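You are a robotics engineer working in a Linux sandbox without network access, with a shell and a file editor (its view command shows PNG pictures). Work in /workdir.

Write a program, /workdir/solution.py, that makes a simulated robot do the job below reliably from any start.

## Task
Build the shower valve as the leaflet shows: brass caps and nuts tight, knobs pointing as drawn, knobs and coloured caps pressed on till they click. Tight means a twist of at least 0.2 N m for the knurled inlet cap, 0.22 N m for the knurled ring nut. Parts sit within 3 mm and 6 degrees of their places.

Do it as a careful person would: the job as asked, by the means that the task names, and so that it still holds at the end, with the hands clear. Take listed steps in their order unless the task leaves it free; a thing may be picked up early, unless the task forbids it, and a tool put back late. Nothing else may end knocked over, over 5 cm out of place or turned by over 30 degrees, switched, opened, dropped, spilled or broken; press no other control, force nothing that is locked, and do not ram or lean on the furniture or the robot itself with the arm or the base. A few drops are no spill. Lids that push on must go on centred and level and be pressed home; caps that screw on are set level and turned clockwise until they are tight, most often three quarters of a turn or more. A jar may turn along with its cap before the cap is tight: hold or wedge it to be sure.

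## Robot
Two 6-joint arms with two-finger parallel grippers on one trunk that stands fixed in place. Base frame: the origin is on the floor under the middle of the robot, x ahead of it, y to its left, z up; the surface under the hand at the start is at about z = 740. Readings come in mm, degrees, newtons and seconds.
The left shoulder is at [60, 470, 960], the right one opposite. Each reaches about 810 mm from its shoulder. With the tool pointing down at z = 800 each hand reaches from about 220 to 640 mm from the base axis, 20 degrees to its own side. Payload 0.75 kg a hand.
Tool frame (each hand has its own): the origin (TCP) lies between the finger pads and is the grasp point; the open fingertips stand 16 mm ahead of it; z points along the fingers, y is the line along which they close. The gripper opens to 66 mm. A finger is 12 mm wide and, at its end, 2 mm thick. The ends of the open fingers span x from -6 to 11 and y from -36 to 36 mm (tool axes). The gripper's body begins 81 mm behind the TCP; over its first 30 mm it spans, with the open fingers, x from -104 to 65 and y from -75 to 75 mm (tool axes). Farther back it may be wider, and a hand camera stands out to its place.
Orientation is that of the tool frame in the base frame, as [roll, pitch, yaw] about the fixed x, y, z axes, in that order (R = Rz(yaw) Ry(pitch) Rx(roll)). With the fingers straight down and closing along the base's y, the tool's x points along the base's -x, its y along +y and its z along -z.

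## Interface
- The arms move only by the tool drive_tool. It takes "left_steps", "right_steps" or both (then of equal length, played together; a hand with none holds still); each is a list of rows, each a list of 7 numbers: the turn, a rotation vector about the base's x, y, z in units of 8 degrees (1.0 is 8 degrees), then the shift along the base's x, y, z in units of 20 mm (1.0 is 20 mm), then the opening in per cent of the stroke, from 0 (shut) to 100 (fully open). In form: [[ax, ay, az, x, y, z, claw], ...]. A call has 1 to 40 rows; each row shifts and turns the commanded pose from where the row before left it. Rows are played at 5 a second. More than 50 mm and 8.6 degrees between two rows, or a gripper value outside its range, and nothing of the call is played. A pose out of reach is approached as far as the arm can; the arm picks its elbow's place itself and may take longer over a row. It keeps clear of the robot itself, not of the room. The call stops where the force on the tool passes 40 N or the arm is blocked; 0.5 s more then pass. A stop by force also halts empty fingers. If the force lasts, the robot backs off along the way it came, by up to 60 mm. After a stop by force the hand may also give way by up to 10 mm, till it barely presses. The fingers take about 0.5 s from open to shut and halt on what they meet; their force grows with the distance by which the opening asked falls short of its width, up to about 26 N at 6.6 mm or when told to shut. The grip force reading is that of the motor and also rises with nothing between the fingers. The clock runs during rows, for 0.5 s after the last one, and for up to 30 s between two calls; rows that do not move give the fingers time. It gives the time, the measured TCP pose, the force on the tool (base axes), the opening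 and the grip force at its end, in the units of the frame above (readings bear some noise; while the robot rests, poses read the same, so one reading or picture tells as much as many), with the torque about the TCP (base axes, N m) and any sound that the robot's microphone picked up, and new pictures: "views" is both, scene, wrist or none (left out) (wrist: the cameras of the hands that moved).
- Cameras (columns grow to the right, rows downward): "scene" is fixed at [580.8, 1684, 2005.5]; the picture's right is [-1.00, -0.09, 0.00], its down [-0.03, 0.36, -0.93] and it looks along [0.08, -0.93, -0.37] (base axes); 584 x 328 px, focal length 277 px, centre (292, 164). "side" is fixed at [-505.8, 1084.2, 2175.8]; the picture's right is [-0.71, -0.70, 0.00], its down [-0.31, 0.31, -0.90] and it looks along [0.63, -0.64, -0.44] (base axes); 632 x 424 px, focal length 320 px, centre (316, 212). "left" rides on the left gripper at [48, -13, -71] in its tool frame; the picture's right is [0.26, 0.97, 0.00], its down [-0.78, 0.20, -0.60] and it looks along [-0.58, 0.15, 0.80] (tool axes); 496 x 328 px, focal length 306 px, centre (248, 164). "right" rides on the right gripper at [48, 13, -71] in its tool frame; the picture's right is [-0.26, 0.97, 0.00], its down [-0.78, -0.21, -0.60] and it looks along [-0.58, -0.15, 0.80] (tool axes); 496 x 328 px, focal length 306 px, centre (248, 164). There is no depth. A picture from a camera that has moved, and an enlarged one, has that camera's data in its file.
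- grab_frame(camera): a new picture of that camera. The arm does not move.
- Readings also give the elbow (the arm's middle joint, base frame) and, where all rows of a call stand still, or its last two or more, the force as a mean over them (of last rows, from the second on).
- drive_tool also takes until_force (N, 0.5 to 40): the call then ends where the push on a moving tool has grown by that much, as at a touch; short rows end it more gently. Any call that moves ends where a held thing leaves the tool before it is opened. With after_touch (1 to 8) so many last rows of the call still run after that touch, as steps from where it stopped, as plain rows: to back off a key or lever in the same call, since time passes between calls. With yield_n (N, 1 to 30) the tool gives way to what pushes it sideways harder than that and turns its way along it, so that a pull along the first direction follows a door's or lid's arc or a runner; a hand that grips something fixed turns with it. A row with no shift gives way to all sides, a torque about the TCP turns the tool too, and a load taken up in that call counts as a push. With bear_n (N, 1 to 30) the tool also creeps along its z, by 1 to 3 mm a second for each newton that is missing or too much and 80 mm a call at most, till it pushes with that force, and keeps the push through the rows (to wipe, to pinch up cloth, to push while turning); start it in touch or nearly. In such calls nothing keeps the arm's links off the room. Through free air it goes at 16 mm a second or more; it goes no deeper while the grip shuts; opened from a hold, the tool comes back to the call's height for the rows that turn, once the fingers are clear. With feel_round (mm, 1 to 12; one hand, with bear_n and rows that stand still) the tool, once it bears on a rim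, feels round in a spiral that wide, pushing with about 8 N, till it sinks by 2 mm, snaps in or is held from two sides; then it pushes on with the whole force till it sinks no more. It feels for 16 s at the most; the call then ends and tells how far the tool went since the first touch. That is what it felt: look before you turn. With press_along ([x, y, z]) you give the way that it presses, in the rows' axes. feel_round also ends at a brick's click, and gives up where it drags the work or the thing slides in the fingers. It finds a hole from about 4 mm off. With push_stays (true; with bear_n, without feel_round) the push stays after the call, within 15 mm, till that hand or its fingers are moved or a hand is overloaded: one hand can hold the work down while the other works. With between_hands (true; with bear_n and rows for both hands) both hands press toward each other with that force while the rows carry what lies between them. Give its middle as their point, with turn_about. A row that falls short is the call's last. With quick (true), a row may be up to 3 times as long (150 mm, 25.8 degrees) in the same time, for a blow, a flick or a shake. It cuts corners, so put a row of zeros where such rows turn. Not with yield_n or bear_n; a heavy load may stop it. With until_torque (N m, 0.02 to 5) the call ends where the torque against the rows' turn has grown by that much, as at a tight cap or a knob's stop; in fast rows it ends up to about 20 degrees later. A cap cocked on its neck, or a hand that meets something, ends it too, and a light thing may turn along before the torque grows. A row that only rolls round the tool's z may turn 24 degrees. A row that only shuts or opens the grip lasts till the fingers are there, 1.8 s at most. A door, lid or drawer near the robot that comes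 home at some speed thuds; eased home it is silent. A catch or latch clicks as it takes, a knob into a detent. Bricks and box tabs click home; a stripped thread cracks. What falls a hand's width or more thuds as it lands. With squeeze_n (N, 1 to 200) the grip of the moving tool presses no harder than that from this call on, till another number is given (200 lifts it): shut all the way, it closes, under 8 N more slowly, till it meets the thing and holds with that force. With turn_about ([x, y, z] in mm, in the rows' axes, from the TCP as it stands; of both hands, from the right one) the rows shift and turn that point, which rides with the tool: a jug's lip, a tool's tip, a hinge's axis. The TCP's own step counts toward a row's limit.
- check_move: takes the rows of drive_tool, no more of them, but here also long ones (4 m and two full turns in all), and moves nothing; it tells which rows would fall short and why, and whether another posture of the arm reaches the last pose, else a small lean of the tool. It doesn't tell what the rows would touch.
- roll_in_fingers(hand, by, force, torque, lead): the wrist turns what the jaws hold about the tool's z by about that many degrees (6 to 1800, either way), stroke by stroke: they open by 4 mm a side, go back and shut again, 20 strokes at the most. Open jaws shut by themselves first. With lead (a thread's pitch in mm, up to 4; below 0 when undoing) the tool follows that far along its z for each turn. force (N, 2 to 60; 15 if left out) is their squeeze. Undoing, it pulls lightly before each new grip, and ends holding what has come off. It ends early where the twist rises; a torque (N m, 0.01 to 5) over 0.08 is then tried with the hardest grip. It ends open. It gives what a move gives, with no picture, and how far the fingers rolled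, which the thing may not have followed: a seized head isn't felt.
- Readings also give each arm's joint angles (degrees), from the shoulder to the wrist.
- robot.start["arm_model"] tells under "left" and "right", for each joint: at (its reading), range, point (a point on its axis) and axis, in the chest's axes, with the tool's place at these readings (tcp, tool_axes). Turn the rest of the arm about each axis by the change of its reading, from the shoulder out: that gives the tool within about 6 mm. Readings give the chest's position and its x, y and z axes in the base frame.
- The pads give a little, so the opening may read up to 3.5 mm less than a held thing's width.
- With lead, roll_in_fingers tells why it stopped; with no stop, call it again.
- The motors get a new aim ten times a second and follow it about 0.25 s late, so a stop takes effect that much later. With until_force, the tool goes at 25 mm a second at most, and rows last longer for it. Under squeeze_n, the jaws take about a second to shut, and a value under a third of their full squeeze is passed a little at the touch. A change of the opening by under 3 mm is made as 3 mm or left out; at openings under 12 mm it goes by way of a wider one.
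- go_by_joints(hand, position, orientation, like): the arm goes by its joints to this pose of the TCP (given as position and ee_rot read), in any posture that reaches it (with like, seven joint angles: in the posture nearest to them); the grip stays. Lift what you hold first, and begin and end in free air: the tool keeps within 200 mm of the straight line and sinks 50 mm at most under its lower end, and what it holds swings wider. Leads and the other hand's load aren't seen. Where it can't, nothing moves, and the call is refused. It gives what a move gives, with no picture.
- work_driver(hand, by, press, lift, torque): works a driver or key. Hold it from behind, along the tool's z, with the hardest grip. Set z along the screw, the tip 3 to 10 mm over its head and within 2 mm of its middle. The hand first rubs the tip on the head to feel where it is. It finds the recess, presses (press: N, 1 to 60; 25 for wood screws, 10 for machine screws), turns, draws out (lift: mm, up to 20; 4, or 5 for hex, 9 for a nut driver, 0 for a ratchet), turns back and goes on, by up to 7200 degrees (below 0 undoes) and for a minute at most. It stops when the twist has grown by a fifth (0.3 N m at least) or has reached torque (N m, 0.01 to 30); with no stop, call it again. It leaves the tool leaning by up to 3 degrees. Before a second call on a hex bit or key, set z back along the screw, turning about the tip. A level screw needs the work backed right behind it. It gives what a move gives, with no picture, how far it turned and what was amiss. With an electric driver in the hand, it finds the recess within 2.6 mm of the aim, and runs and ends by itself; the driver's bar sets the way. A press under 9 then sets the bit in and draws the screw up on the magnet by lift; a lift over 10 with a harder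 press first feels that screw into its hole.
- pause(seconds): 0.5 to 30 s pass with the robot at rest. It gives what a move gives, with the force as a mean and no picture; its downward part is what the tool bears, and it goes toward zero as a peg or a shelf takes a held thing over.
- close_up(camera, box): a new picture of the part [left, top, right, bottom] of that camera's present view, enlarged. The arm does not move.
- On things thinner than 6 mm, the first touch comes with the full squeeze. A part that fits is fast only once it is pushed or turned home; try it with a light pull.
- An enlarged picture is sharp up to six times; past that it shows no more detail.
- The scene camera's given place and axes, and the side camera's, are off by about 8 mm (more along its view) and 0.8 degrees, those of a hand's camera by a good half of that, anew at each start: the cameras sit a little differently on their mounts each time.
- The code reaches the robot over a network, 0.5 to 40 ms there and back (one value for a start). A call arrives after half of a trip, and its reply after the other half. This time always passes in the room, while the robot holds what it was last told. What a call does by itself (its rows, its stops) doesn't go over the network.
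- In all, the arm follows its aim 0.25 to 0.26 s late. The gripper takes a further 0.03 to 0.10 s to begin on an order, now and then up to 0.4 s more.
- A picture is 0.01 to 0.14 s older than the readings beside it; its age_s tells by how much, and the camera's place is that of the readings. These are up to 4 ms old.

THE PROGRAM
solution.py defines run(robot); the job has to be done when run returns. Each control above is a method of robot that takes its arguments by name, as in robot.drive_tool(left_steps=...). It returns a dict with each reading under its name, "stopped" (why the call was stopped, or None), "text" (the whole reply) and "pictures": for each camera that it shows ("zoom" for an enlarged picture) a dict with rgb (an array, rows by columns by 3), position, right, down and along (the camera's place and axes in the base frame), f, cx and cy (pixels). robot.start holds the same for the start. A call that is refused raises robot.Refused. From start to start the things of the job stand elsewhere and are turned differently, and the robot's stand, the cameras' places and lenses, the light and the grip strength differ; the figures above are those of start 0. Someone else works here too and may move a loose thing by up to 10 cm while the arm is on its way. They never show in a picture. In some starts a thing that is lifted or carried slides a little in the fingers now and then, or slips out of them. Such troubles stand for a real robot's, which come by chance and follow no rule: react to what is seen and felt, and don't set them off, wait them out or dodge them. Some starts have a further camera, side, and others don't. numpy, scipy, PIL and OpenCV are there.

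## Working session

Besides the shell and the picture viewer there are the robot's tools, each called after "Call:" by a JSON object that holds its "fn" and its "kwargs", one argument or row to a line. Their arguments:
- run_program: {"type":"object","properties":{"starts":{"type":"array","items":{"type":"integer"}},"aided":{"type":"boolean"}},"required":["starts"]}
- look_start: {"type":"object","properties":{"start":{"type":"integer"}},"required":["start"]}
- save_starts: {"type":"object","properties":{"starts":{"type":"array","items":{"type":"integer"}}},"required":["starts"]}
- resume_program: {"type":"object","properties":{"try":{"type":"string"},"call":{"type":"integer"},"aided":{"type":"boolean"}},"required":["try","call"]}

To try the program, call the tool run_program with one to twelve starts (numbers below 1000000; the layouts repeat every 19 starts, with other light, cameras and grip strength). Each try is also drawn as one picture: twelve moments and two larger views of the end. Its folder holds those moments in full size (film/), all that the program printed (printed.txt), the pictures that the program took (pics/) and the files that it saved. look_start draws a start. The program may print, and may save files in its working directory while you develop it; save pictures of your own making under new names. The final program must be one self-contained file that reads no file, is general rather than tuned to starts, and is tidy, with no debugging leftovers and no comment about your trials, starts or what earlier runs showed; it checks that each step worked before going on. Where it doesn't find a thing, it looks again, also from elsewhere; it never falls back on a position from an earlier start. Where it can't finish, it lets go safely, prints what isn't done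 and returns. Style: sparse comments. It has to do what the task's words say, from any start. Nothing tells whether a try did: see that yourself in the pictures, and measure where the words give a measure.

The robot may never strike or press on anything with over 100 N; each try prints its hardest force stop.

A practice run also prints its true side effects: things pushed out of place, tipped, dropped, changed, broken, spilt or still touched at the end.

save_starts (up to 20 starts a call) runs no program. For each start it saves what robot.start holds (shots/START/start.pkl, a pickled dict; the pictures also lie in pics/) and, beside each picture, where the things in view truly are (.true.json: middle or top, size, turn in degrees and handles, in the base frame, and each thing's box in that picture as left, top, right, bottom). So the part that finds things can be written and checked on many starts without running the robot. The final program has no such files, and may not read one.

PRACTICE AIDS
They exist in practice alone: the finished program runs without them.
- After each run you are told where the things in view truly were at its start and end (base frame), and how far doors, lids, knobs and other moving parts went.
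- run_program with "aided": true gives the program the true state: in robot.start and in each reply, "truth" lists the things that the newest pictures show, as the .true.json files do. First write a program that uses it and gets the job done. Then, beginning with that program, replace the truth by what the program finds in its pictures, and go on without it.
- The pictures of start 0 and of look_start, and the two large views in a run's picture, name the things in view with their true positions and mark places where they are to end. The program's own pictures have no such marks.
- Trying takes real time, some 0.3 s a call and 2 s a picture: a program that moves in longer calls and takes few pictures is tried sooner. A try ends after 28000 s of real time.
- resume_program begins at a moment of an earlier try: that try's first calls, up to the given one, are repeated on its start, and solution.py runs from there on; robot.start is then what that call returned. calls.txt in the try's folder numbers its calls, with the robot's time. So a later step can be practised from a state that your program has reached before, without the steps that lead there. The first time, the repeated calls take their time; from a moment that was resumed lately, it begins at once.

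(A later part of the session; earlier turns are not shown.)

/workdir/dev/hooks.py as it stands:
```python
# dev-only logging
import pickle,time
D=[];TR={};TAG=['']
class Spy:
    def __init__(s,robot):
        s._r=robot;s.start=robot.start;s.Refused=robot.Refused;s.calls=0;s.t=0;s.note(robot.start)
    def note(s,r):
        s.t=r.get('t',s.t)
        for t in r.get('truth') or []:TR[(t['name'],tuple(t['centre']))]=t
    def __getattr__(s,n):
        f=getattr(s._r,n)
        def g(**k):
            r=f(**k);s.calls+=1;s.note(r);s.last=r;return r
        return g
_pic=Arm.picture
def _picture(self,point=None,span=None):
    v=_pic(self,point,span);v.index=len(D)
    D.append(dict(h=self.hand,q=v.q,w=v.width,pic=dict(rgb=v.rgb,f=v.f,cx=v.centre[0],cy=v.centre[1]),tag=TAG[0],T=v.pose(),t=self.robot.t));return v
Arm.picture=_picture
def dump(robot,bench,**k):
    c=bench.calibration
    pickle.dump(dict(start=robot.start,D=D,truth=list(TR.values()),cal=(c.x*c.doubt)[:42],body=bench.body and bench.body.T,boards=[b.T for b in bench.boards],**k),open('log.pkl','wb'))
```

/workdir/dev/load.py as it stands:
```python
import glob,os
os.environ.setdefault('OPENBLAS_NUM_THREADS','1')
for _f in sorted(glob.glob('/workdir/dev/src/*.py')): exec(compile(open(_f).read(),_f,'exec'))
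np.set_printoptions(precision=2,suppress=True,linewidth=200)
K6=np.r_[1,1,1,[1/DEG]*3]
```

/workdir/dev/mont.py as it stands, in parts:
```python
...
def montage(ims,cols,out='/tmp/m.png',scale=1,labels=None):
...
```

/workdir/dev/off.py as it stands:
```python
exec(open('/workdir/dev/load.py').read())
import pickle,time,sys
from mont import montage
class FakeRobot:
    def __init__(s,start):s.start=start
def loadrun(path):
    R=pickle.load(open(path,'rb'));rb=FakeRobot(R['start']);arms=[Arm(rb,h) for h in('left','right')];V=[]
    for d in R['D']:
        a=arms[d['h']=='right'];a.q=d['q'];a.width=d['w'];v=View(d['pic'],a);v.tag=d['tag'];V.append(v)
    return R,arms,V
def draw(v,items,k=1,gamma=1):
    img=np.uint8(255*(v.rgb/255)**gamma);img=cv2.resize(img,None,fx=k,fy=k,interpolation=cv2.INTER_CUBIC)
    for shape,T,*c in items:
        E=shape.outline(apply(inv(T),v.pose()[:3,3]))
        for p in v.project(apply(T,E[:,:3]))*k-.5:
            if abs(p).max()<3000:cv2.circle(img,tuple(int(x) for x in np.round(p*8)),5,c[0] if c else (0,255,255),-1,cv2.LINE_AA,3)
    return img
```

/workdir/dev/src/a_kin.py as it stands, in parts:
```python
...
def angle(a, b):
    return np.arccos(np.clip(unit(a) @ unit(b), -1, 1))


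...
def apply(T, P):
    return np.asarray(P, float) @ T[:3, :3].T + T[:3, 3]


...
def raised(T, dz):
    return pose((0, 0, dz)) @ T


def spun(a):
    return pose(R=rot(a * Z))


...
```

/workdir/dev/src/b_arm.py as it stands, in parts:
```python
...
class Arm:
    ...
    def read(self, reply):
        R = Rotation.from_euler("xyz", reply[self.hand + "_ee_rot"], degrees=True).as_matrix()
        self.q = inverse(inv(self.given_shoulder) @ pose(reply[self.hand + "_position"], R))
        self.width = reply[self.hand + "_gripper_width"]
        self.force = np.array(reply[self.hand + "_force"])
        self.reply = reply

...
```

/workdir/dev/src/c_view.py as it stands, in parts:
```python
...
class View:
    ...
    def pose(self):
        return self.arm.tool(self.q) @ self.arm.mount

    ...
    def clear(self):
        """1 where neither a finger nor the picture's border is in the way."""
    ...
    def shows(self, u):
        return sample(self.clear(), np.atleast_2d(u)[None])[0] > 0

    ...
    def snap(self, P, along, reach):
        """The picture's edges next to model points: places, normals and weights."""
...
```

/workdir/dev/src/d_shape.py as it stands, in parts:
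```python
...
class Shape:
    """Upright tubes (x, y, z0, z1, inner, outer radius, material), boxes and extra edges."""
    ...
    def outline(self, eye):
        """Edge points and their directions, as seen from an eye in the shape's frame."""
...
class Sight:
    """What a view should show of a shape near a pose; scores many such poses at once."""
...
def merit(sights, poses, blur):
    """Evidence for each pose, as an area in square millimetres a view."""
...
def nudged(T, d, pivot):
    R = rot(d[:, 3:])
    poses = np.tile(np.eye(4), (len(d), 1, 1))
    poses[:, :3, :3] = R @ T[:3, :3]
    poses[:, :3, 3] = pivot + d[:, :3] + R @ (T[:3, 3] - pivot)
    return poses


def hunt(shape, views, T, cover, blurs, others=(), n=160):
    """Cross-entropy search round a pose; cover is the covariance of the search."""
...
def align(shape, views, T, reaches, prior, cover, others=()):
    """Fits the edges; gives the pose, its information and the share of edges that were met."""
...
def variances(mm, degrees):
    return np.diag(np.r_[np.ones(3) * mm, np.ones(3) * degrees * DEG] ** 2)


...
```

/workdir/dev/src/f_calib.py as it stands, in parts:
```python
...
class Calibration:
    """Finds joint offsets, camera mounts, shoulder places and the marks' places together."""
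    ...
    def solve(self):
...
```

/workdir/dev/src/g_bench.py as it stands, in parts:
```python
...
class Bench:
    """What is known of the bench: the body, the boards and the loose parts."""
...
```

Call:
{"fn": "run_program", "kwargs": {
  "starts": [2,3,5,8,10,14,16,17],
  "aided": true
}}

```text
start 2: the program ran to its end; ended at 146 s after 130 calls; force stops 0; side effects: none; picture: runs/012_start2/film.png
truly, at the start (base frame, mm): shower valve body middle [487.0, 45.0, 770.0], turned -58.0 degrees; check valve insert middle [552.0, 452.0, 760.0], turned -146.0 degrees; chrome sleeve middle [308.0, -303.0, 770.0], turned -92.0 degrees; thermostat cartridge middle [380.0, 303.0, 780.0], turned 103.0 degrees; flow cartridge middle [492.0, 472.0, 780.0], turned -24.0 degrees; stop ring middle [425.0, 503.0, 753.0], turned 146.0 degrees; cover plate middle [504.0, -234.0, 760.0], turned -87.0 degrees; knurled inlet cap middle [445.0, 334.0, 760.0], turned 80.0 degrees; knurled inlet cap middle [578.0, 358.0, 754.0], turned -98.0 degrees; knurled ring nut middle [311.0, 263.0, 756.0], turned 83.0 degrees; knurled ring nut middle [371.0, 365.0, 756.0], turned -46.0 degrees; temperature knob middle [296.0, -185.0, 764.0], turned -169.0 degrees; lever knob middle [382.0, -233.0, 764.0], turned -74.0 degrees; index cap middle [364.0, -139.0, 755.0], turned -67.0 degrees; index cap middle [396.0, -297.0, 755.0], turned -158.0 degrees; valve trim board middle [414.0, -238.0, 748.0], turned -87.0 degrees
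truly, at the end (base frame, mm): shower valve body middle [487.0, 45.0, 770.0], turned -58.0 degrees; check valve insert middle [552.0, 452.0, 760.0], turned -146.0 degrees; chrome sleeve middle [433.0, -351.0, 770.0], turned -117.0 degrees; check valve insert middle [518.0, 295.0, 760.0], turned 159.0 degrees; chrome sleeve middle [308.0, -303.0, 770.0], turned -92.0 degrees; thermostat cartridge middle [380.0, 303.0, 780.0], turned 103.0 degrees; flow cartridge middle [492.0, 472.0, 780.0], turned -24.0 degrees; stop ring middle [425.0, 503.0, 753.0], turned 146.0 degrees; cover plate middle [504.0, -234.0, 760.0], turned -87.0 degrees; knurled inlet cap middle [445.0, 334.0, 760.0], turned 80.0 degrees; knurled inlet cap middle [578.0, 358.0, 754.0], turned -98.0 degrees; knurled ring nut middle [311.0, 263.0, 756.0], turned 83.0 degrees; knurled ring nut middle [371.0, 365.0, 756.0], turned -46.0 degrees; temperature knob middle [296.0, -185.0, 764.0], turned -169.0 degrees; lever knob middle [382.0, -233.0, 764.0], turned -74.0 degrees; index cap middle [364.0, -139.0, 755.0], turned -67.0 degrees
chi 9 33 [492.98  44.94 770.  ] -58.515978872435994 real 129

start 3: the program ran to its end; ended at 147 s after 130 calls; force stops 0; side effects: none; picture: runs/012_start3/film.png
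truly, at the start (base frame, mm): shower valve body middle [480.0, 37.0, 770.0], turned -82.0 degrees; check valve insert middle [593.0, 301.0, 760.0], turned 95.0 degrees; chrome sleeve middle [415.0, -397.0, 770.0], turned -163.0 degrees; check valve insert middle [476.0, 372.0, 760.0], turned 26.0 degrees; chrome sleeve middle [600.0, -171.0, 767.0], turned 7.0 degrees; thermostat cartridge middle [427.0, 355.0, 780.0], turned -95.0 degrees; flow cartridge middle [533.0, 292.0, 780.0], turned -101.0 degrees; stop ring middle [342.0, 371.0, 752.0], turned -164.0 degrees; cover plate middle [558.0, -302.0, 760.0], turned -95.0 degrees; knurled inlet cap middle [577.0, 231.0, 760.0], turned -166.0 degrees; knurled inlet cap middle [422.0, 203.0, 760.0], turned 145.0 degrees; knurled ring nut middle [395.0, 295.0, 756.0], turned 27.0 degrees; knurled ring nut middle [495.0, 453.0, 755.0], turned -101.0 degrees; temperature knob middle [476.0, -229.0, 764.0], turned -124.0 degrees; lever knob middle [362.0, -291.0, 764.0], turned -16.0 degrees; index cap middle [336.0, -174.0, 749.0], turned 107.0 degrees
truly, at the end (base frame, mm): shower valve body middle [480.0, 37.0, 770.0], turned -82.0 degrees; chrome sleeve middle [415.0, -397.0, 770.0], turned -163.0 degrees; check valve insert middle [476.0, 372.0, 760.0], turned 26.0 degrees; chrome sleeve middle [600.0, -171.0, 767.0], turned 7.0 degrees; thermostat cartridge middle [427.0, 355.0, 780.0], turned -95.0 degrees; flow cartridge middle [533.0, 292.0, 780.0], turned -101.0 degrees; stop ring middle [342.0, 371.0, 752.0], turned -164.0 degrees; cover plate middle [558.0, -302.0, 760.0], turned -95.0 degrees; knurled inlet cap middle [577.0, 231.0, 760.0], turned -166.0 degrees; knurled inlet cap middle [422.0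, 203.0, 760.0], turned 145.0 degrees; knurled ring nut middle [395.0, 295.0, 756.0], turned 27.0 degrees; knurled ring nut middle [495.0, 453.0, 755.0], turned -101.0 degrees; temperature knob middle [476.0, -229.0, 764.0], turned -124.0 degrees; lever knob middle [362.0, -291.0, 764.0], turned -16.0 degrees; index cap middle [360.0, -420.0, 749.0], turned -137.0 degrees; valve trim board middle [468.0, -294.0, 748.0], turned -95.0 degrees
chi 8 33 [475.18  38.78 770.  ] -82.29755546821856 real 122

start 5: the program ran to its end; ended at 151 s after 130 calls; force stops 0; side effects: none; picture: runs/012_start5/film.png
truly, at the start (base frame, mm): shower valve body middle [413.0, -16.0, 770.0], turned -27.0 degrees; check valve insert middle [273.0, 390.0, 747.0], turned -89.0 degrees; chrome sleeve middle [450.0, -198.0, 768.0], turned -56.0 degrees; check valve insert middle [342.0, 228.0, 760.0], turned -147.0 degrees; chrome sleeve middle [397.0, -306.0, 770.0], turned -176.0 degrees; thermostat cartridge middle [554.0, 380.0, 780.0], turned -88.0 degrees; flow cartridge middle [561.0, 273.0, 780.0], turned 1.0 degrees; stop ring middle [533.0, 152.0, 753.0], turned 127.0 degrees; cover plate middle [508.0, -330.0, 760.0], turned -85.0 degrees; knurled inlet cap middle [383.0, 154.0, 760.0], turned -50.0 degrees; knurled inlet cap middle [273.0, 267.0, 754.0], turned -178.0 degrees; knurled ring nut middle [445.0, 354.0, 756.0], turned -88.0 degrees; knurled ring nut middle [316.0, 179.0, 756.0], turned -85.0 degrees; temperature knob middle [331.0, -265.0, 764.0], turned -85.0 degrees; lever knob middle [329.0, -346.0, 764.0], turned -85.0 degrees; index cap middle [335.0, -470.0, 755.0], turned -20.0 degrees
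truly, at the end (base frame, mm): shower valve body middle [413.0, -16.0, 770.0], turned -27.0 degrees; check valve insert middle [273.0, 390.0, 747.0], turned -89.0 degrees; chrome sleeve middle [450.0, -198.0, 768.0], turned -56.0 degrees; chrome sleeve middle [397.0, -306.0, 770.0], turned -176.0 degrees; thermostat cartridge middle [554.0, 380.0, 780.0], turned -88.0 degrees; flow cartridge middle [561.0, 273.0, 780.0], turned 1.0 degrees; cover plate middle [508.0, -330.0, 760.0], turned -85.0 degrees; knurled inlet cap middle [383.0, 154.0, 760.0], turned -50.0 degrees; knurled inlet cap middle [273.0, 267.0, 754.0], turned -178.0 degrees; knurled ring nut middle [445.0, 354.0, 756.0], turned -88.0 degrees; knurled ring nut middle [316.0, 179.0, 756.0], turned -85.0 degrees; temperature knob middle [331.0, -265.0, 764.0], turned -85.0 degrees; lever knob middle [329.0, -346.0, 764.0], turned -85.0 degrees; index cap middle [335.0, -470.0, 755.0], turned -20.0 degrees; valve trim board middle [418.0, -338.0, 748.0], turned -85.0 degrees; valve parts board middle [430.0, 275.0, 744.0], turned -90.0 degrees
chi 10 33 [409.05 -11.16 770.  ] -27.0372800076795 real 128

start 8: the program ran to its end; ended at 150 s after 130 calls; force stops 0; side effects: none; picture: runs/012_start8/film.png
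truly, at the start (base frame, mm): shower valve body middle [494.0, 55.0, 770.0], turned 169.0 degrees; check valve insert middle [558.0, 175.0, 747.0], turned 1.0 degrees; chrome sleeve middle [472.0, -179.0, 770.0], turned 21.0 degrees; check valve insert middle [457.0, 313.0, 760.0], turned 97.0 degrees; chrome sleeve middle [472.0, -292.0, 770.0], turned -111.0 degrees; thermostat cartridge middle [473.0, 397.0, 780.0], turned 22.0 degrees; flow cartridge middle [537.0, 513.0, 758.0], turned -5.0 degrees; stop ring middle [614.0, 328.0, 753.0], turned -174.0 degrees; cover plate middle [562.0, -244.0, 760.0], turned -90.0 degrees; knurled inlet cap middle [635.0, 226.0, 754.0], turned 88.0 degrees; knurled inlet cap middle [407.0, 297.0, 760.0], turned 152.0 degrees; knurled ring nut middle [462.0, 202.0, 756.0], turned 177.0 degrees; knurled ring nut middle [533.0, 305.0, 756.0], turned -99.0 degrees; temperature knob middle [533.0, -367.0, 764.0], turned -42.0 degrees; lever knob middle [378.0, -248.0, 764.0], turned -179.0 degrees; index cap middle [340.0, -338.0, 755.0], turned -134.0 degrees
truly, at the end (base frame, mm): shower valve body middle [494.0, 55.0, 770.0], turned 169.0 degrees; chrome sleeve middle [472.0, -179.0, 770.0], turned 21.0 degrees; check valve insert middle [457.0, 313.0, 760.0], turned 97.0 degrees; chrome sleeve middle [472.0, -292.0, 770.0], turned -111.0 degrees; thermostat cartridge middle [473.0, 397.0, 780.0], turned 22.0 degrees; flow cartridge middle [537.0, 513.0, 758.0], turned -5.0 degrees; cover plate middle [562.0, -244.0, 760.0], turned -90.0 degrees; knurled inlet cap middle [635.0, 226.0, 754.0], turned 88.0 degrees; knurled inlet cap middle [407.0, 297.0, 760.0], turned 152.0 degrees; knurled ring nut middle [462.0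, 202.0, 756.0], turned 177.0 degrees; knurled ring nut middle [533.0, 305.0, 756.0], turned -99.0 degrees; temperature knob middle [533.0, -367.0, 764.0], turned -42.0 degrees; lever knob middle [378.0, -248.0, 764.0], turned -179.0 degrees; index cap middle [340.0, -338.0, 755.0], turned -134.0 degrees; index cap middle [414.0, -357.0, 755.0], turned -117.0 degrees; valve trim board middle [472.0, -243.0, 748.0], turned -90.0 degrees
chi 12 33 [491.7   52.47 770.  ] 168.63188740178492 real 130

start 10: the program ran to its end; ended at 152 s after 126 calls; force stops 0; side effects: none; picture: runs/012_start10/film.png
truly, at the start (base frame, mm): shower valve body middle [422.0, 48.0, 770.0], turned -168.0 degrees; check valve insert middle [264.0, 204.0, 760.0], turned -72.0 degrees; chrome sleeve middle [288.0, -192.0, 770.0], turned 106.0 degrees; check valve insert middle [237.0, 454.0, 752.0], turned -175.0 degrees; chrome sleeve middle [365.0, -247.0, 770.0], turned -79.0 degrees; thermostat cartridge middle [506.0, 375.0, 780.0], turned -48.0 degrees; flow cartridge middle [487.0, 511.0, 754.0], turned 55.0 degrees; stop ring middle [402.0, 390.0, 753.0], turned 87.0 degrees; cover plate middle [470.0, -285.0, 760.0], turned -90.0 degrees; knurled inlet cap middle [220.0, 308.0, 754.0], turned -173.0 degrees; knurled inlet cap middle [503.0, 218.0, 760.0], turned -172.0 degrees; knurled ring nut middle [359.0, 285.0, 756.0], turned 98.0 degrees; knurled ring nut middle [376.0, 213.0, 756.0], turned -59.0 degrees; temperature knob middle [352.0, -424.0, 761.0], turned -22.0 degrees; lever knob middle [291.0, -285.0, 764.0], turned -90.0 degrees; index cap middle [465.0, -153.0, 747.0], turned -172.0 degrees
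truly, at the end (base frame, mm): shower valve body middle [422.0, 48.0, 770.0], turned -168.0 degrees; check valve insert middle [264.0, 204.0, 760.0], turned -72.0 degrees; chrome sleeve middle [288.0, -192.0, 770.0], turned 106.0 degrees; check valve insert middle [237.0, 454.0, 752.0], turned -175.0 degrees; chrome sleeve middle [365.0, -247.0, 770.0], turned -79.0 degrees; thermostat cartridge middle [506.0, 375.0, 780.0], turned -48.0 degrees; flow cartridge middle [487.0, 511.0, 754.0], turned 55.0 degrees; stop ring middle [402.0, 390.0, 753.0], turned 87.0 degrees; cover plate middle [470.0, -285.0, 760.0], turned -90.0 degrees; knurled inlet cap middle [220.0, 308.0, 754.0], turned -173.0 degrees; knurled inlet cap middle [503.0, 218.0, 760.0], turned -172.0 degrees; knurled ring nut middle [359.0, 285.0, 756.0], turned 98.0 degrees; knurled ring nut middle [376.0, 213.0, 756.0], turned -59.0 degrees; temperature knob middle [352.0, -424.0, 761.0], turned -22.0 degrees; lever knob middle [291.0, -285.0, 764.0], turned -90.0 degrees; index cap middle [465.0, -153.0, 747.0], turned -172.0 degrees
chi 12 33 [420.8   49.92 770.  ] -167.866087566186 real 135

start 14: the program crashed; ended at 124 s after 102 calls; force stops 0; side effects: none; picture: runs/012_start14/film.png
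truly, at the start (base frame, mm): shower valve body middle [439.0, 117.0, 770.0], turned 129.0 degrees; check valve insert middle [535.0, 358.0, 760.0], turned 144.0 degrees; chrome sleeve middle [392.0, -116.0, 770.0], turned 60.0 degrees; check valve insert middle [478.0, 357.0, 760.0], turned 149.0 degrees; chrome sleeve middle [430.0, -185.0, 770.0], turned -90.0 degrees; thermostat cartridge middle [398.0, 387.0, 780.0], turned 14.0 degrees; flow cartridge middle [447.0, 245.0, 758.0], turned -51.0 degrees; stop ring middle [459.0, 484.0, 753.0], turned -124.0 degrees; cover plate middle [520.0, -185.0, 760.0], turned -90.0 degrees; knurled inlet cap middle [385.0, 290.0, 756.0], turned -19.0 degrees; knurled ring nut middle [339.0, 549.0, 756.0], turned -43.0 degrees; knurled ring nut middle [337.0, 444.0, 756.0], turned 77.0 degrees; temperature knob middle [444.0, -321.0, 761.0], turned 95.0 degrees; lever knob middle [341.0, -185.0, 764.0], turned -90.0 degrees; valve parts board middle [430.0, 425.0, 744.0], turned -90.0 degrees; valve trim board middle [430.0, -185.0, 748.0], turned -90.0 degrees
truly, at the end (base frame, mm): shower valve body middle [439.0, 117.0, 770.0], turned 129.0 degrees; chrome sleeve middle [392.0, -116.0, 770.0], turned 60.0 degrees; chrome sleeve middle [430.0, -185.0, 770.0], turned -90.0 degrees; thermostat cartridge middle [398.0, 387.0, 780.0], turned 14.0 degrees; flow cartridge middle [447.0, 245.0, 758.0], turned -51.0 degrees; stop ring middle [459.0, 484.0, 753.0], turned -124.0 degrees; cover plate middle [520.0, -185.0, 760.0], turned -90.0 degrees; knurled inlet cap middle [385.0, 290.0, 756.0], turned -19.0 degrees; knurled inlet cap middle [542.0, 287.0, 756.0], turned 86.0 degrees; knurled ring nut middle [339.0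, 549.0, 756.0], turned -43.0 degrees; knurled ring nut middle [337.0, 444.0, 756.0], turned 77.0 degrees; temperature knob middle [444.0, -321.0, 761.0], turned 95.0 degrees; lever knob middle [341.0, -185.0, 764.0], turned -90.0 degrees; index cap middle [337.0, -289.0, 755.0], turned 6.0 degrees; index cap middle [394.0, -279.0, 755.0], turned 3.0 degrees; valve parts board middle [430.0, 425.0, 744.0], turned -90.0 degrees
Traceback (most recent call last):
  File "solution.py", line 8, in run
    T=[t for t in TR.values() if t['size'][0]<200 and 'plug' not in t['name'] and 'board' not in t['name'] and t['centre'][0]<660 and max(t['size'][1:])<70 and (t['centre'][1]>b.body.T[1,3])==(a.side>0) and any(k in t['name'] for k in('check','cap','cartridge','nut','ring','sleeve','plate','knob'))]
                                 ~^^^^^^^^
KeyError: 'size'

start 16: the program ran to its end; ended at 155 s after 134 calls; force stops 0; side effects: none; picture: runs/012_start16/film.png
truly, at the start (base frame, mm): shower valve body middle [410.0, -30.0, 770.0], turned -26.0 degrees; check valve insert middle [539.0, 194.0, 747.0], turned -68.0 degrees; chrome sleeve middle [355.0, -262.0, 770.0], turned -86.0 degrees; check valve insert middle [376.0, 309.0, 760.0], turned 16.0 degrees; chrome sleeve middle [360.0, -342.0, 770.0], turned -86.0 degrees; thermostat cartridge middle [315.0, 350.0, 780.0], turned -111.0 degrees; flow cartridge middle [436.0, 355.0, 780.0], turned 115.0 degrees; stop ring middle [523.0, 338.0, 749.0], turned -6.0 degrees; cover plate middle [450.0, -335.0, 760.0], turned -86.0 degrees; knurled inlet cap middle [247.0, 359.0, 760.0], turned 84.0 degrees; knurled inlet cap middle [476.0, 154.0, 760.0], turned 80.0 degrees; knurled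 ring nut middle [360.0, 169.0, 756.0], turned 94.0 degrees; knurled ring nut middle [279.0, 274.0, 756.0], turned -159.0 degrees; temperature knob middle [371.0, -401.0, 764.0], turned -92.0 degrees; lever knob middle [277.0, -376.0, 764.0], turned 104.0 degrees; index cap middle [291.0, -460.0, 755.0], turned 131.0 degrees
truly, at the end (base frame, mm): shower valve body middle [410.0, -30.0, 770.0], turned -26.0 degrees; chrome sleeve middle [355.0, -262.0, 770.0], turned -86.0 degrees; check valve insert middle [376.0, 309.0, 760.0], turned 16.0 degrees; chrome sleeve middle [360.0, -342.0, 770.0], turned -86.0 degrees; thermostat cartridge middle [374.0, 358.0, 780.0], turned -89.0 degrees; flow cartridge middle [436.0, 355.0, 780.0], turned 115.0 degrees; stop ring middle [523.0, 338.0, 749.0], turned -6.0 degrees; cover plate middle [450.0, -335.0, 760.0], turned -86.0 degrees; knurled inlet cap middle [247.0, 359.0, 760.0], turned 84.0 degrees; knurled inlet cap middle [476.0, 154.0, 760.0], turned 80.0 degrees; knurled ring nut middle [360.0, 169.0, 756.0], turned 94.0 degrees; knurled ring nut middle [279.0, 274.0, 756.0], turned -159.0 degrees; temperature knob middle [371.0, -401.0, 764.0], turned -92.0 degrees; lever knob middle [277.0, -376.0, 764.0], turned 104.0 degrees; index cap middle [291.0, -460.0, 755.0], turned 131.0 degrees; index cap middle [280.0, -250.0, 755.0], turned -31.0 degrees
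chi 10 33 [414.44 -35.7  770.  ] -26.72504125288861 real 133

start 17: the program ran to its end; ended at 148 s after 130 calls; force stops 0; side effects: none; picture: runs/012_start17/film.png
truly, at the start (base frame, mm): shower valve body middle [412.0, 101.0, 770.0], turned 168.0 degrees; check valve insert middle [508.0, 401.0, 760.0], turned -117.0 degrees; chrome sleeve middle [432.0, -64.0, 770.0], turned 20.0 degrees; chrome sleeve middle [427.0, -147.0, 770.0], turned -145.0 degrees; thermostat cartridge middle [430.0, 409.0, 780.0], turned 73.0 degrees; flow cartridge middle [291.0, 526.0, 780.0], turned -112.0 degrees; stop ring middle [503.0, 362.0, 753.0], turned -29.0 degrees; cover plate middle [518.0, -181.0, 760.0], turned -92.0 degrees; knurled inlet cap middle [368.0, 315.0, 756.0], turned 22.0 degrees; knurled inlet cap middle [301.0, 474.0, 760.0], turned -138.0 degrees; knurled ring nut middle [454.0, 547.0, 756.0], turned -113.0 degrees; knurled ring nut middle [450.0, 354.0, 756.0], turned -84.0 degrees; temperature knob middle [339.0, -55.0, 764.0], turned -41.0 degrees; lever knob middle [410.0, -229.0, 764.0], turned 36.0 degrees; index cap middle [338.0, -312.0, 749.0], turned 156.0 degrees; index cap middle [387.0, -294.0, 755.0], turned -6.0 degrees
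truly, at the end (base frame, mm): shower valve body middle [412.0, 101.0, 770.0], turned 168.0 degrees; check valve insert middle [508.0, 401.0, 760.0], turned -117.0 degrees; chrome sleeve middle [432.0, -64.0, 770.0], turned 20.0 degrees; chrome sleeve middle [427.0, -147.0, 770.0], turned -145.0 degrees; thermostat cartridge middle [430.0, 409.0, 780.0], turned 73.0 degrees; flow cartridge middle [291.0, 526.0, 780.0], turned -112.0 degrees; cover plate middle [518.0, -181.0, 760.0], turned -92.0 degrees; knurled inlet cap middle [368.0, 315.0, 756.0], turned 22.0 degrees; knurled inlet cap middle [301.0, 474.0, 760.0], turned -138.0 degrees; knurled ring nut middle [454.0, 547.0, 756.0], turned -113.0 degrees; knurled ring nut middle [450.0, 354.0, 756.0], turned -84.0 degrees; temperature knob middle [339.0, -55.0, 764.0], turned -41.0 degrees; lever knob middle [410.0, -229.0, 764.0], turned 36.0 degrees; index cap middle [338.0, -312.0, 749.0], turned 156.0 degrees; index cap middle [387.0, -294.0, 755.0], turned -6.0 degrees; valve trim board middle [428.0, -179.0, 748.0], turned -92.0 degrees
chi 14 33 [413.91 106.84 770.  ] 169.17581199769344 real 126
```

```bash
cd /workdir
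cd dev; cat >> off.py <<'E'
def loadcal(path):
    R,arms,V=loadrun(path);cal=Calibration(arms);cal.x=R['cal']/cal.doubt;cal.use(cal.x);return R,arms,V
STARTS=(2,3,5,8,10,14,16,17)
def run12(s):return loadcal(f'/workdir/runs/012_start{s}/log.pkl')
E
python3 - <<'E'
exec(open('off.py').read())
ims=[];lab=[]
for s in STARTS:
    R,arms,V=run12(s)
    if s==14:print([t for t in R['truth'] if 'size' not in t])
    for v in V:
        if isinstance(v.tag,dict) and v.tag['tilt']>35:ims.append(v.rgb[:,60:436]);lab.append(f"{s} {v.tag['name'][:12]} {v.tag['tilt']}")
print(len(ims));montage(ims[:32],8,scale=.62,labels=lab)
E
```

```text
[{'name': 'green lead', 'centre': [745.0, 478.0, 751.0], 'corners': [[829.0, 461.0, 750.0], [827.0, 493.0, 750.0], [646.0, 499.0, 754.0], [646.0, 457.0, 754.0]], 'top_z': 755.0}]
28
```

View /tmp/m.png

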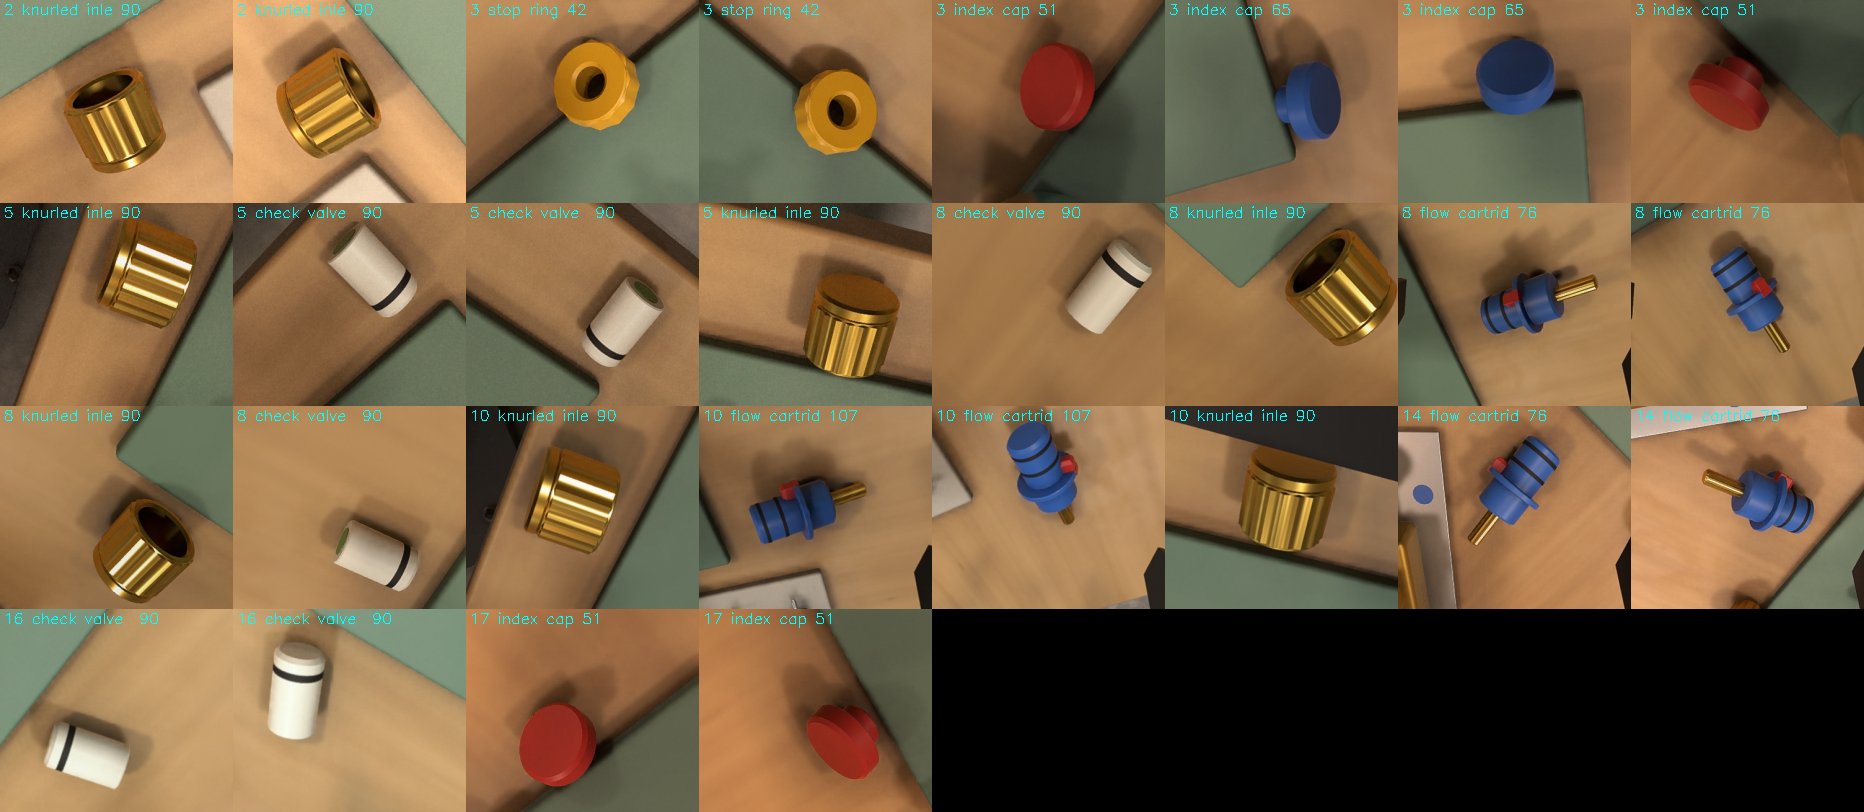

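```bash
cd /workdir/dev
cat >> src/d_shape.py <<'E'


def attitudes(tilts):
    """Turns that tilt an upright thing by these angles, toward all sides."""
    turns = []
    for tilt in np.array(tilts) * DEG:
        n = int(14 * np.sin(tilt)) + 1
        turns += [rot(tilt * np.array([np.cos(a), np.sin(a), 0])) for a in np.arange(n) * 2 * np.pi / n]
    return turns


def lowest(shape, T):
    return (shape.points @ T[2, :3]).min() + T[2, 3]


def best_spin(shape, views, T, blur=1.0):
    """Turns a keyed thing about its axis to where its key, button or lever shows."""
    for spins in (np.arange(0, 360, 15), np.arange(-9, 10, 3)):
        options = [T @ spun(a * DEG) for a in spins]
        T = max(options, key=lambda U: merit([Sight(shape, v, U, 700) for v in views], U[None], blur)[0])
    return T


def recognise(shape, views, place, floor, tilts, reach=4.0, others=()):
    """The best pose of a round thing that rests near a place, and its merit."""
    shifts = np.c_[np.random.default_rng(0).normal(size=(90, 3)) * (reach, reach, 2), np.zeros((90, 3))]
    rough = []
    for R in attitudes(tilts):
        T = pose(np.r_[place[:2], 0] - R @ shape.middle, R)
        poses = nudged(raised(T, floor - lowest(shape, T)), shifts, np.zeros(3))
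        scores = merit([Sight(shape, view, poses[0], 90, others) for view in views], poses, 2)
        rough.append((scores.max(), poses[scores.argmax()]))
    rough.sort(key=lambda r: -r[0])
    picks = []
    for _, T in rough:
        if len(picks) < 4 and all(angle(T[:3, 2], U[:3, 2]) > 28 * DEG for U in picks):
            picks.append(T)
    found = []
    for T in picks:
        T, _ = hunt(shape, views, T, variances(2, 10), np.geomspace(2, 0.5, 9), others, 120)
        found.append((merit([Sight(shape, view, T, 400, others) for view in views], T[None], 0.5)[0], T))
    return max(found, key=lambda f: f[0])[::-1]
E
cat > geo_parts.py <<'E'
exec(open('/workdir/dev/off.py').read())
from scipy.spatial import cKDTree
def stack(rows,**k): return Shape([(0,0,*r) for r in rows],**k)
def cart(g,m,key=True):
    return stack([(0,g['a'],0,g['r'],m),(g['a'],g['b'],0,g['r']+.1,DARK),(g['b'],g['c'],0,g['r'],m),(g['c'],g['d'],0,g['r']+.1,DARK),(g['d'],g['f0'],0,g['r'],m),(g['f0'],g['f1'],0,g['rf'],m),(g['f1'],g['u'],0,g['ru'],m),(g['u'],g['h'],0,g['rs'],BRASS)],
      boxes=[((-g['kw'],-g['ky'],g['k0']),(g['kw'],-10,g['k1']),RED)]*key,lines=key*[((s*g['kw'],-g['ky'],g['k0']),(s*g['kw'],-g['ky'],g['k1'])) for s in(1,-1)]+key*[((-g['kw'],-g['ky'],g['k0']),(g['kw'],-g['ky'],g['k0']))],bevel=g['bv'])
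def boxl(x,y0,y1,z0,z1):
    return [((s*x,y0,z),(s*x,y1,z)) for s in(1,-1) for z in(z0,z1)]+[((s*x,y0,z0),(s*x,y0,z1)) for s in(1,-1)]+[((-x,y0,z),(x,y0,z)) for z in(z0,z1)]
def knob(g,m,key=True):
    return stack([(g['h']-6,g['h'],g['ri'],g['rt'],DARK),(0,g['h']-6,0,g['r'],DARK)][:0]+[(0,g['h'],g['ri'],g['r'],DARK),(0,.5,0,g['ri'],DARK)],boxes=key*[((-g['kw'],-g['ky'],g['k0']),(g['kw'],-19,g['k1']),m)],lines=key*boxl(g['kw'],-g['ky'],-21,g['k0'],g['k1']),bevel=g['bv'])
def plate(g,key=True):
    s=Shape([(k*38,0,0,8,g['ri'],g['ri']+.01,CHROME) for k in(1,-1)][:0]+[(-g['dx'],0,g['h'],g['h']+.2,0,g['dr'],RED),(g['dx'],0,g['h'],g['h']+.2,0,g['dr'],BLUE)],
       lines=[((-72,k*g['y'],g['h']),(72,k*g['y'],g['h'])) for k in(1,-1)]+[((k*g['x'],-24,g['h']),(k*g['x'],24,g['h'])) for k in(1,-1)]+[((k*g['hx']+g['ri']*np.cos(a),g['ri']*np.sin(a),g['h']),(k*g['hx']+g['ri']*np.cos(a+.1745),g['ri']*np.sin(a+.1745),g['h'])) for k in(1,-1) for a in np.arange(36)*.1745],spacing=2.5)
    return s
M={
'check':(dict(a=3.5,b=6,r=7,h=24,g=4.4,bv=.3),lambda g,key=1:stack([(g['b'],g['h'],0,g['r'],WHITE),(0,g['a'],0,g['r'],WHITE),(g['a'],g['b'],0,g['r']+.1,DARK),(g['h'],g['h']+.1,0,g['g'],GREEN)],bevel=g['bv'],spacing=1)),
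'inlet':(dict(a=19.5,ri=10.7,r=13.4,rt=13,h=24,bv=.4),lambda g,key=1:stack([(0,g['a'],g['ri'],g['r'],BRASS),(g['a'],g['h'],0,g['rt'],BRASS)],bevel=g['bv'])),
'thermostat':(dict(a=5,b=7.5,c=14,d=16.5,r=13.5,f0=27,f1=30,rf=17,u=44,ru=12,h=65,rs=3.6,kw=3,ky=17,k0=20,k1=30.1,bv=.3),lambda g,key=1:cart(g,WHITE,key)),
'flow':(dict(a=5,b=7.5,c=14,d=16.5,r=10.5,f0=27,f1=30,rf=17,u=44,ru=12,h=65,rs=3.6,kw=3,ky=17,k0=20,k1=30.1,bv=.3),lambda g,key=1:cart(g,BLUE,key)),
'nut':(dict(a=12,rb=17.5,ri=13,r=19.8,rt=19.3,h=16,bv=.3),lambda g,key=1:stack([(0,g['a'],g['rb'],g['r'],BRASS),(g['a'],g['h'],g['ri'],g['rt'],BRASS)],bevel=g['bv'])),
'stop':(dict(ri=4.2,r=11,h=10,bv=.3),lambda g,key=1:stack([(0,g['h'],g['ri'],g['r'],BRASS)],bevel=g['bv'],spacing=1.2)),
'sleeve':(dict(ri=21,r=22.5,h=45,bv=.1),lambda g,key=1:stack([(0,g['h'],g['ri'],g['r'],CHROME)],bevel=g['bv'],spacing=2.2)),
'temperature':(dict(ri=7.5,r=20.4,rt=20,h=32,bv=.4,kw=4,ky=25,k0=12,k1=26),lambda g,key=1:knob(g,RED,key)),
'lever':(dict(ri=5,r=20.4,rt=20,h=32,bv=.4,kw=3.5,ky=42,k0=16,k1=28),lambda g,key=1:knob(g,CHROME,key)),
'red':(dict(rp=7.3,a=7,r=12.5,h=14,bv=.5),lambda g,key=1:stack([(g['a'],g['h'],0,g['r'],RED),(0,g['a'],0,g['rp'],RED)],bevel=g['bv'],spacing=1.2)),
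'blue':(dict(rp=5,a=7,r=10.5,h=14,bv=.5),lambda g,key=1:stack([(g['a'],g['h'],0,g['r'],BLUE),(0,g['a'],0,g['rp'],BLUE)],bevel=g['bv'],spacing=1.2)),
'plate':(dict(ri=23.5,hx=38,x=78,y=30,h=8,dx=70,dr=4),plate)}
def kind(t):
    if 'index' in t['name']:return 'red' if t['size'][0]>23 else 'blue'
    return [k for k in M if k in t['name']][0]
def fitgeo(make,g,keys,obs,reaches):
    for reach in reaches:
        sh=make(g);alt=[make(dict(g,**{k:g[k]+1e-4})) for k in keys];H=np.eye(len(keys))*4;b=np.zeros(len(keys));mets=[]
        for o in obs:
            o[1],_,met=align(sh,o[0],o[1],(reach,reach),o[1],variances(3,5));mets.append(met);T=o[1];HH=np.zeros((6+len(keys),)*2);gg=np.zeros(6+len(keys))
            if met<.25:continue
            for v in o[0]:
                cam=v.pose();eye=apply(inv(T),cam[:3,3]);E=sh.outline(eye);Mx=inv(cam)@T;P=apply(Mx,E[:,:3])
                rc=float(np.clip(reach*v.f/np.median(P[:,2]),1.5,14));shift,n,w=v.snap(P,E[:,3:]@Mx[:3,:3].T,rc)
                G=(np.c_[n,-(n*P[:,:2]).sum(1)/P[:,2]]*v.f/P[:,2:])@cam[:3,:3].T;A=[G,np.cross(E[:,:3]@T[:3,:3].T,G)]
                for a in alt:
                    F=a.outline(eye)[:,:3];d,i=cKDTree(F).query(E[:,:3]);A.append(((((F[i]-E[:,:3])*(d<1e-3)[:,None])@T[:3,:3].T*G).sum(1)*1e4)[:,None])
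                A=np.hstack(A);sg=max(.55,rc/3);W=w/(1+(shift/sg)**2)**1.5/sg**2/4;HH+=A.T@(A*W[:,None]);gg+=A.T@(W*shift)
            C=HH[6:,:6]@np.linalg.inv(HH[:6,:6]+np.linalg.inv(variances(3,5)));H+=HH[6:,6:]-C@HH[:6,6:];b+=gg[6:]-C@gg[:6]
        for k,d in zip(keys,np.linalg.solve(H,b)*1.3):g[k]=float(g[k]+d)
    return np.array(mets)
if __name__=='__main__':
    O={k:[] for k in M}
    for s in STARTS:
        R,arms,V=run12(s);tb=[t for t in R['truth'] if 'body' in t['name']][0];off=apply(R['body'],(0,5,30))-tb['centre'];G={}
        for v in V:
            if isinstance(v.tag,dict):G.setdefault(id(v.tag),[]).append(v)
        for vs in G.values():
            t=vs[0].tag;k=kind(t)
            if k not in sys.argv[1:]:continue
            g,make=M[k];c=np.array(t['centre'])+off
            if k=='plate':
                T=pose((c[0],c[1],756),rot(t['yaw']*DEG*Z));T,_=hunt(make(g),vs,T,variances((4,4,1),(1,1,2)),np.geomspace(3,.5,12))
            else:
                T,sc=recognise(make(g,0),vs,c,t['foot_top_z'][0]+1,[t['tilt']])
                if 'kw' in g:T=best_spin(make(g),vs,T)
            O[k].append([vs,T,t,s])
            for v in vs:v.cache.clear()
    ims=[]
    for k in sys.argv[1:]:
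        g,make=M[k];mets=fitgeo(make,g,[x for x in g if x not in('h',) and not(x=='rt' and 'kw' in g)],O[k],[1.5,1.5,1.2,1,1,.8,.8,.6,.6,.5,.5,.4,.4])
        print(k,{a:round(b,2) for a,b in g.items()},'met',np.sort(mets)[[0,1,len(mets)//2,-1]])
        up=[o for o in O[k] if o[2]['tilt']==0]
        print('   z err',np.array([o[1][2,3]-o[2]['foot_top_z'][0] for o in up]).round(1),'tilt',np.array([angle(o[1][:3,2],Z)/DEG for o in up]).round(0))
        o=max(O[k],key=lambda o:o[2]['tilt']);ims+=[draw(o[0][0],[(make(g),o[1])],gamma=.8),draw(up[1][0][1],[(make(g),up[1][1])],gamma=.8)]
        for o in O[k]:
            for v in o[0]:v.cache.clear()
    montage([i[:,50:446] for i in ims],4,scale=1.15)
E
export OPENBLAS_NUM_THREADS=1; time python3 geo_parts.py check inlet thermostat flow nut stop
```

```text
check {'a': 3.9, 'b': 6.09, 'r': 7.21, 'h': 24, 'g': 4.49, 'bv': 0.06} met [0.41 0.41 0.57 0.62]
   z err [1.3 1.4 0.3 0.9 1.9 0.8 2.2 3.1 0.8 0.8 2.1 2.7 2. ] tilt [0. 1. 0. 0. 0. 0. 0. 1. 0. 0. 1. 1. 0.]
inlet {'a': 19.4, 'ri': 10.7, 'r': 13.83, 'rt': 13.01, 'h': 24, 'bv': 0.45} met [0.3  0.3  0.39 0.44]
   z err [2.5 0.9 0.1 0.8 1.7 0.6 1.2 2.2 1.4] tilt [1. 0. 1. 1. 1. 1. 0. 0. 0.]
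thermostat {'a': 3.5, 'b': 3.69, 'c': 16.26, 'd': 16.47, 'r': 13.87, 'f0': 28.28, 'f1': 28.47, 'rf': 17.12, 'u': 42.8, 'ru': 12.53, 'h': 65, 'rs': 3.85, 'kw': 2.92, 'ky': 16.84, 'k0': 20.33, 'k1': 30.1, 'bv': 0.07} met [0.01 0.32 0.44 0.47]
   z err [1.1 0.7 1.6 0.5 0.7 0.2 2.7 0.1] tilt [0. 0. 1. 0. 0. 0. 2. 0.]
flow {'a': 4.58, 'b': 6.5, 'c': 14.57, 'd': 16.48, 'r': 10.98, 'f0': 25.93, 'f1': 28.24, 'rf': 17.04, 'u': 42.69, 'ru': 12.47, 'h': 65, 'rs': 3.81, 'kw': 3.07, 'ky': 16.84, 'k0': 20.29, 'k1': 30.1, 'bv': 0.02} met [0.24 0.37 0.44 0.53]
   z err [0.6 0.1 0.6 0.7 1.2] tilt [1. 0. 1. 0. 1.]
nut {'a': 16.05, 'rb': 19.48, 'ri': 13.09, 'r': 19.2, 'rt': 19.19, 'h': 16, 'bv': -0.14} met [0.29 0.33 0.4  0.55]
   z err [1.8 1.8 1.6 0.7 2.  0.3 0.9 1.3 1.3 1.4 1.7 0.8 2.  1.7 1.6] tilt [1. 1. 1. 0. 1. 2. 1. 2. 1. 2. 1. 0. 1. 2. 2.]
stop {'ri': 3.81, 'r': 12.1, 'h': 10, 'bv': 0.66} met [0.34 0.36 0.38 0.43]
   z err [ 1.6  0.6  0.7  1.6  1.4 -0.1] tilt [2. 3. 4. 3. 5. 4.]
real	0m31.135s
user	0m30.919s
sys	0m0.552s
```

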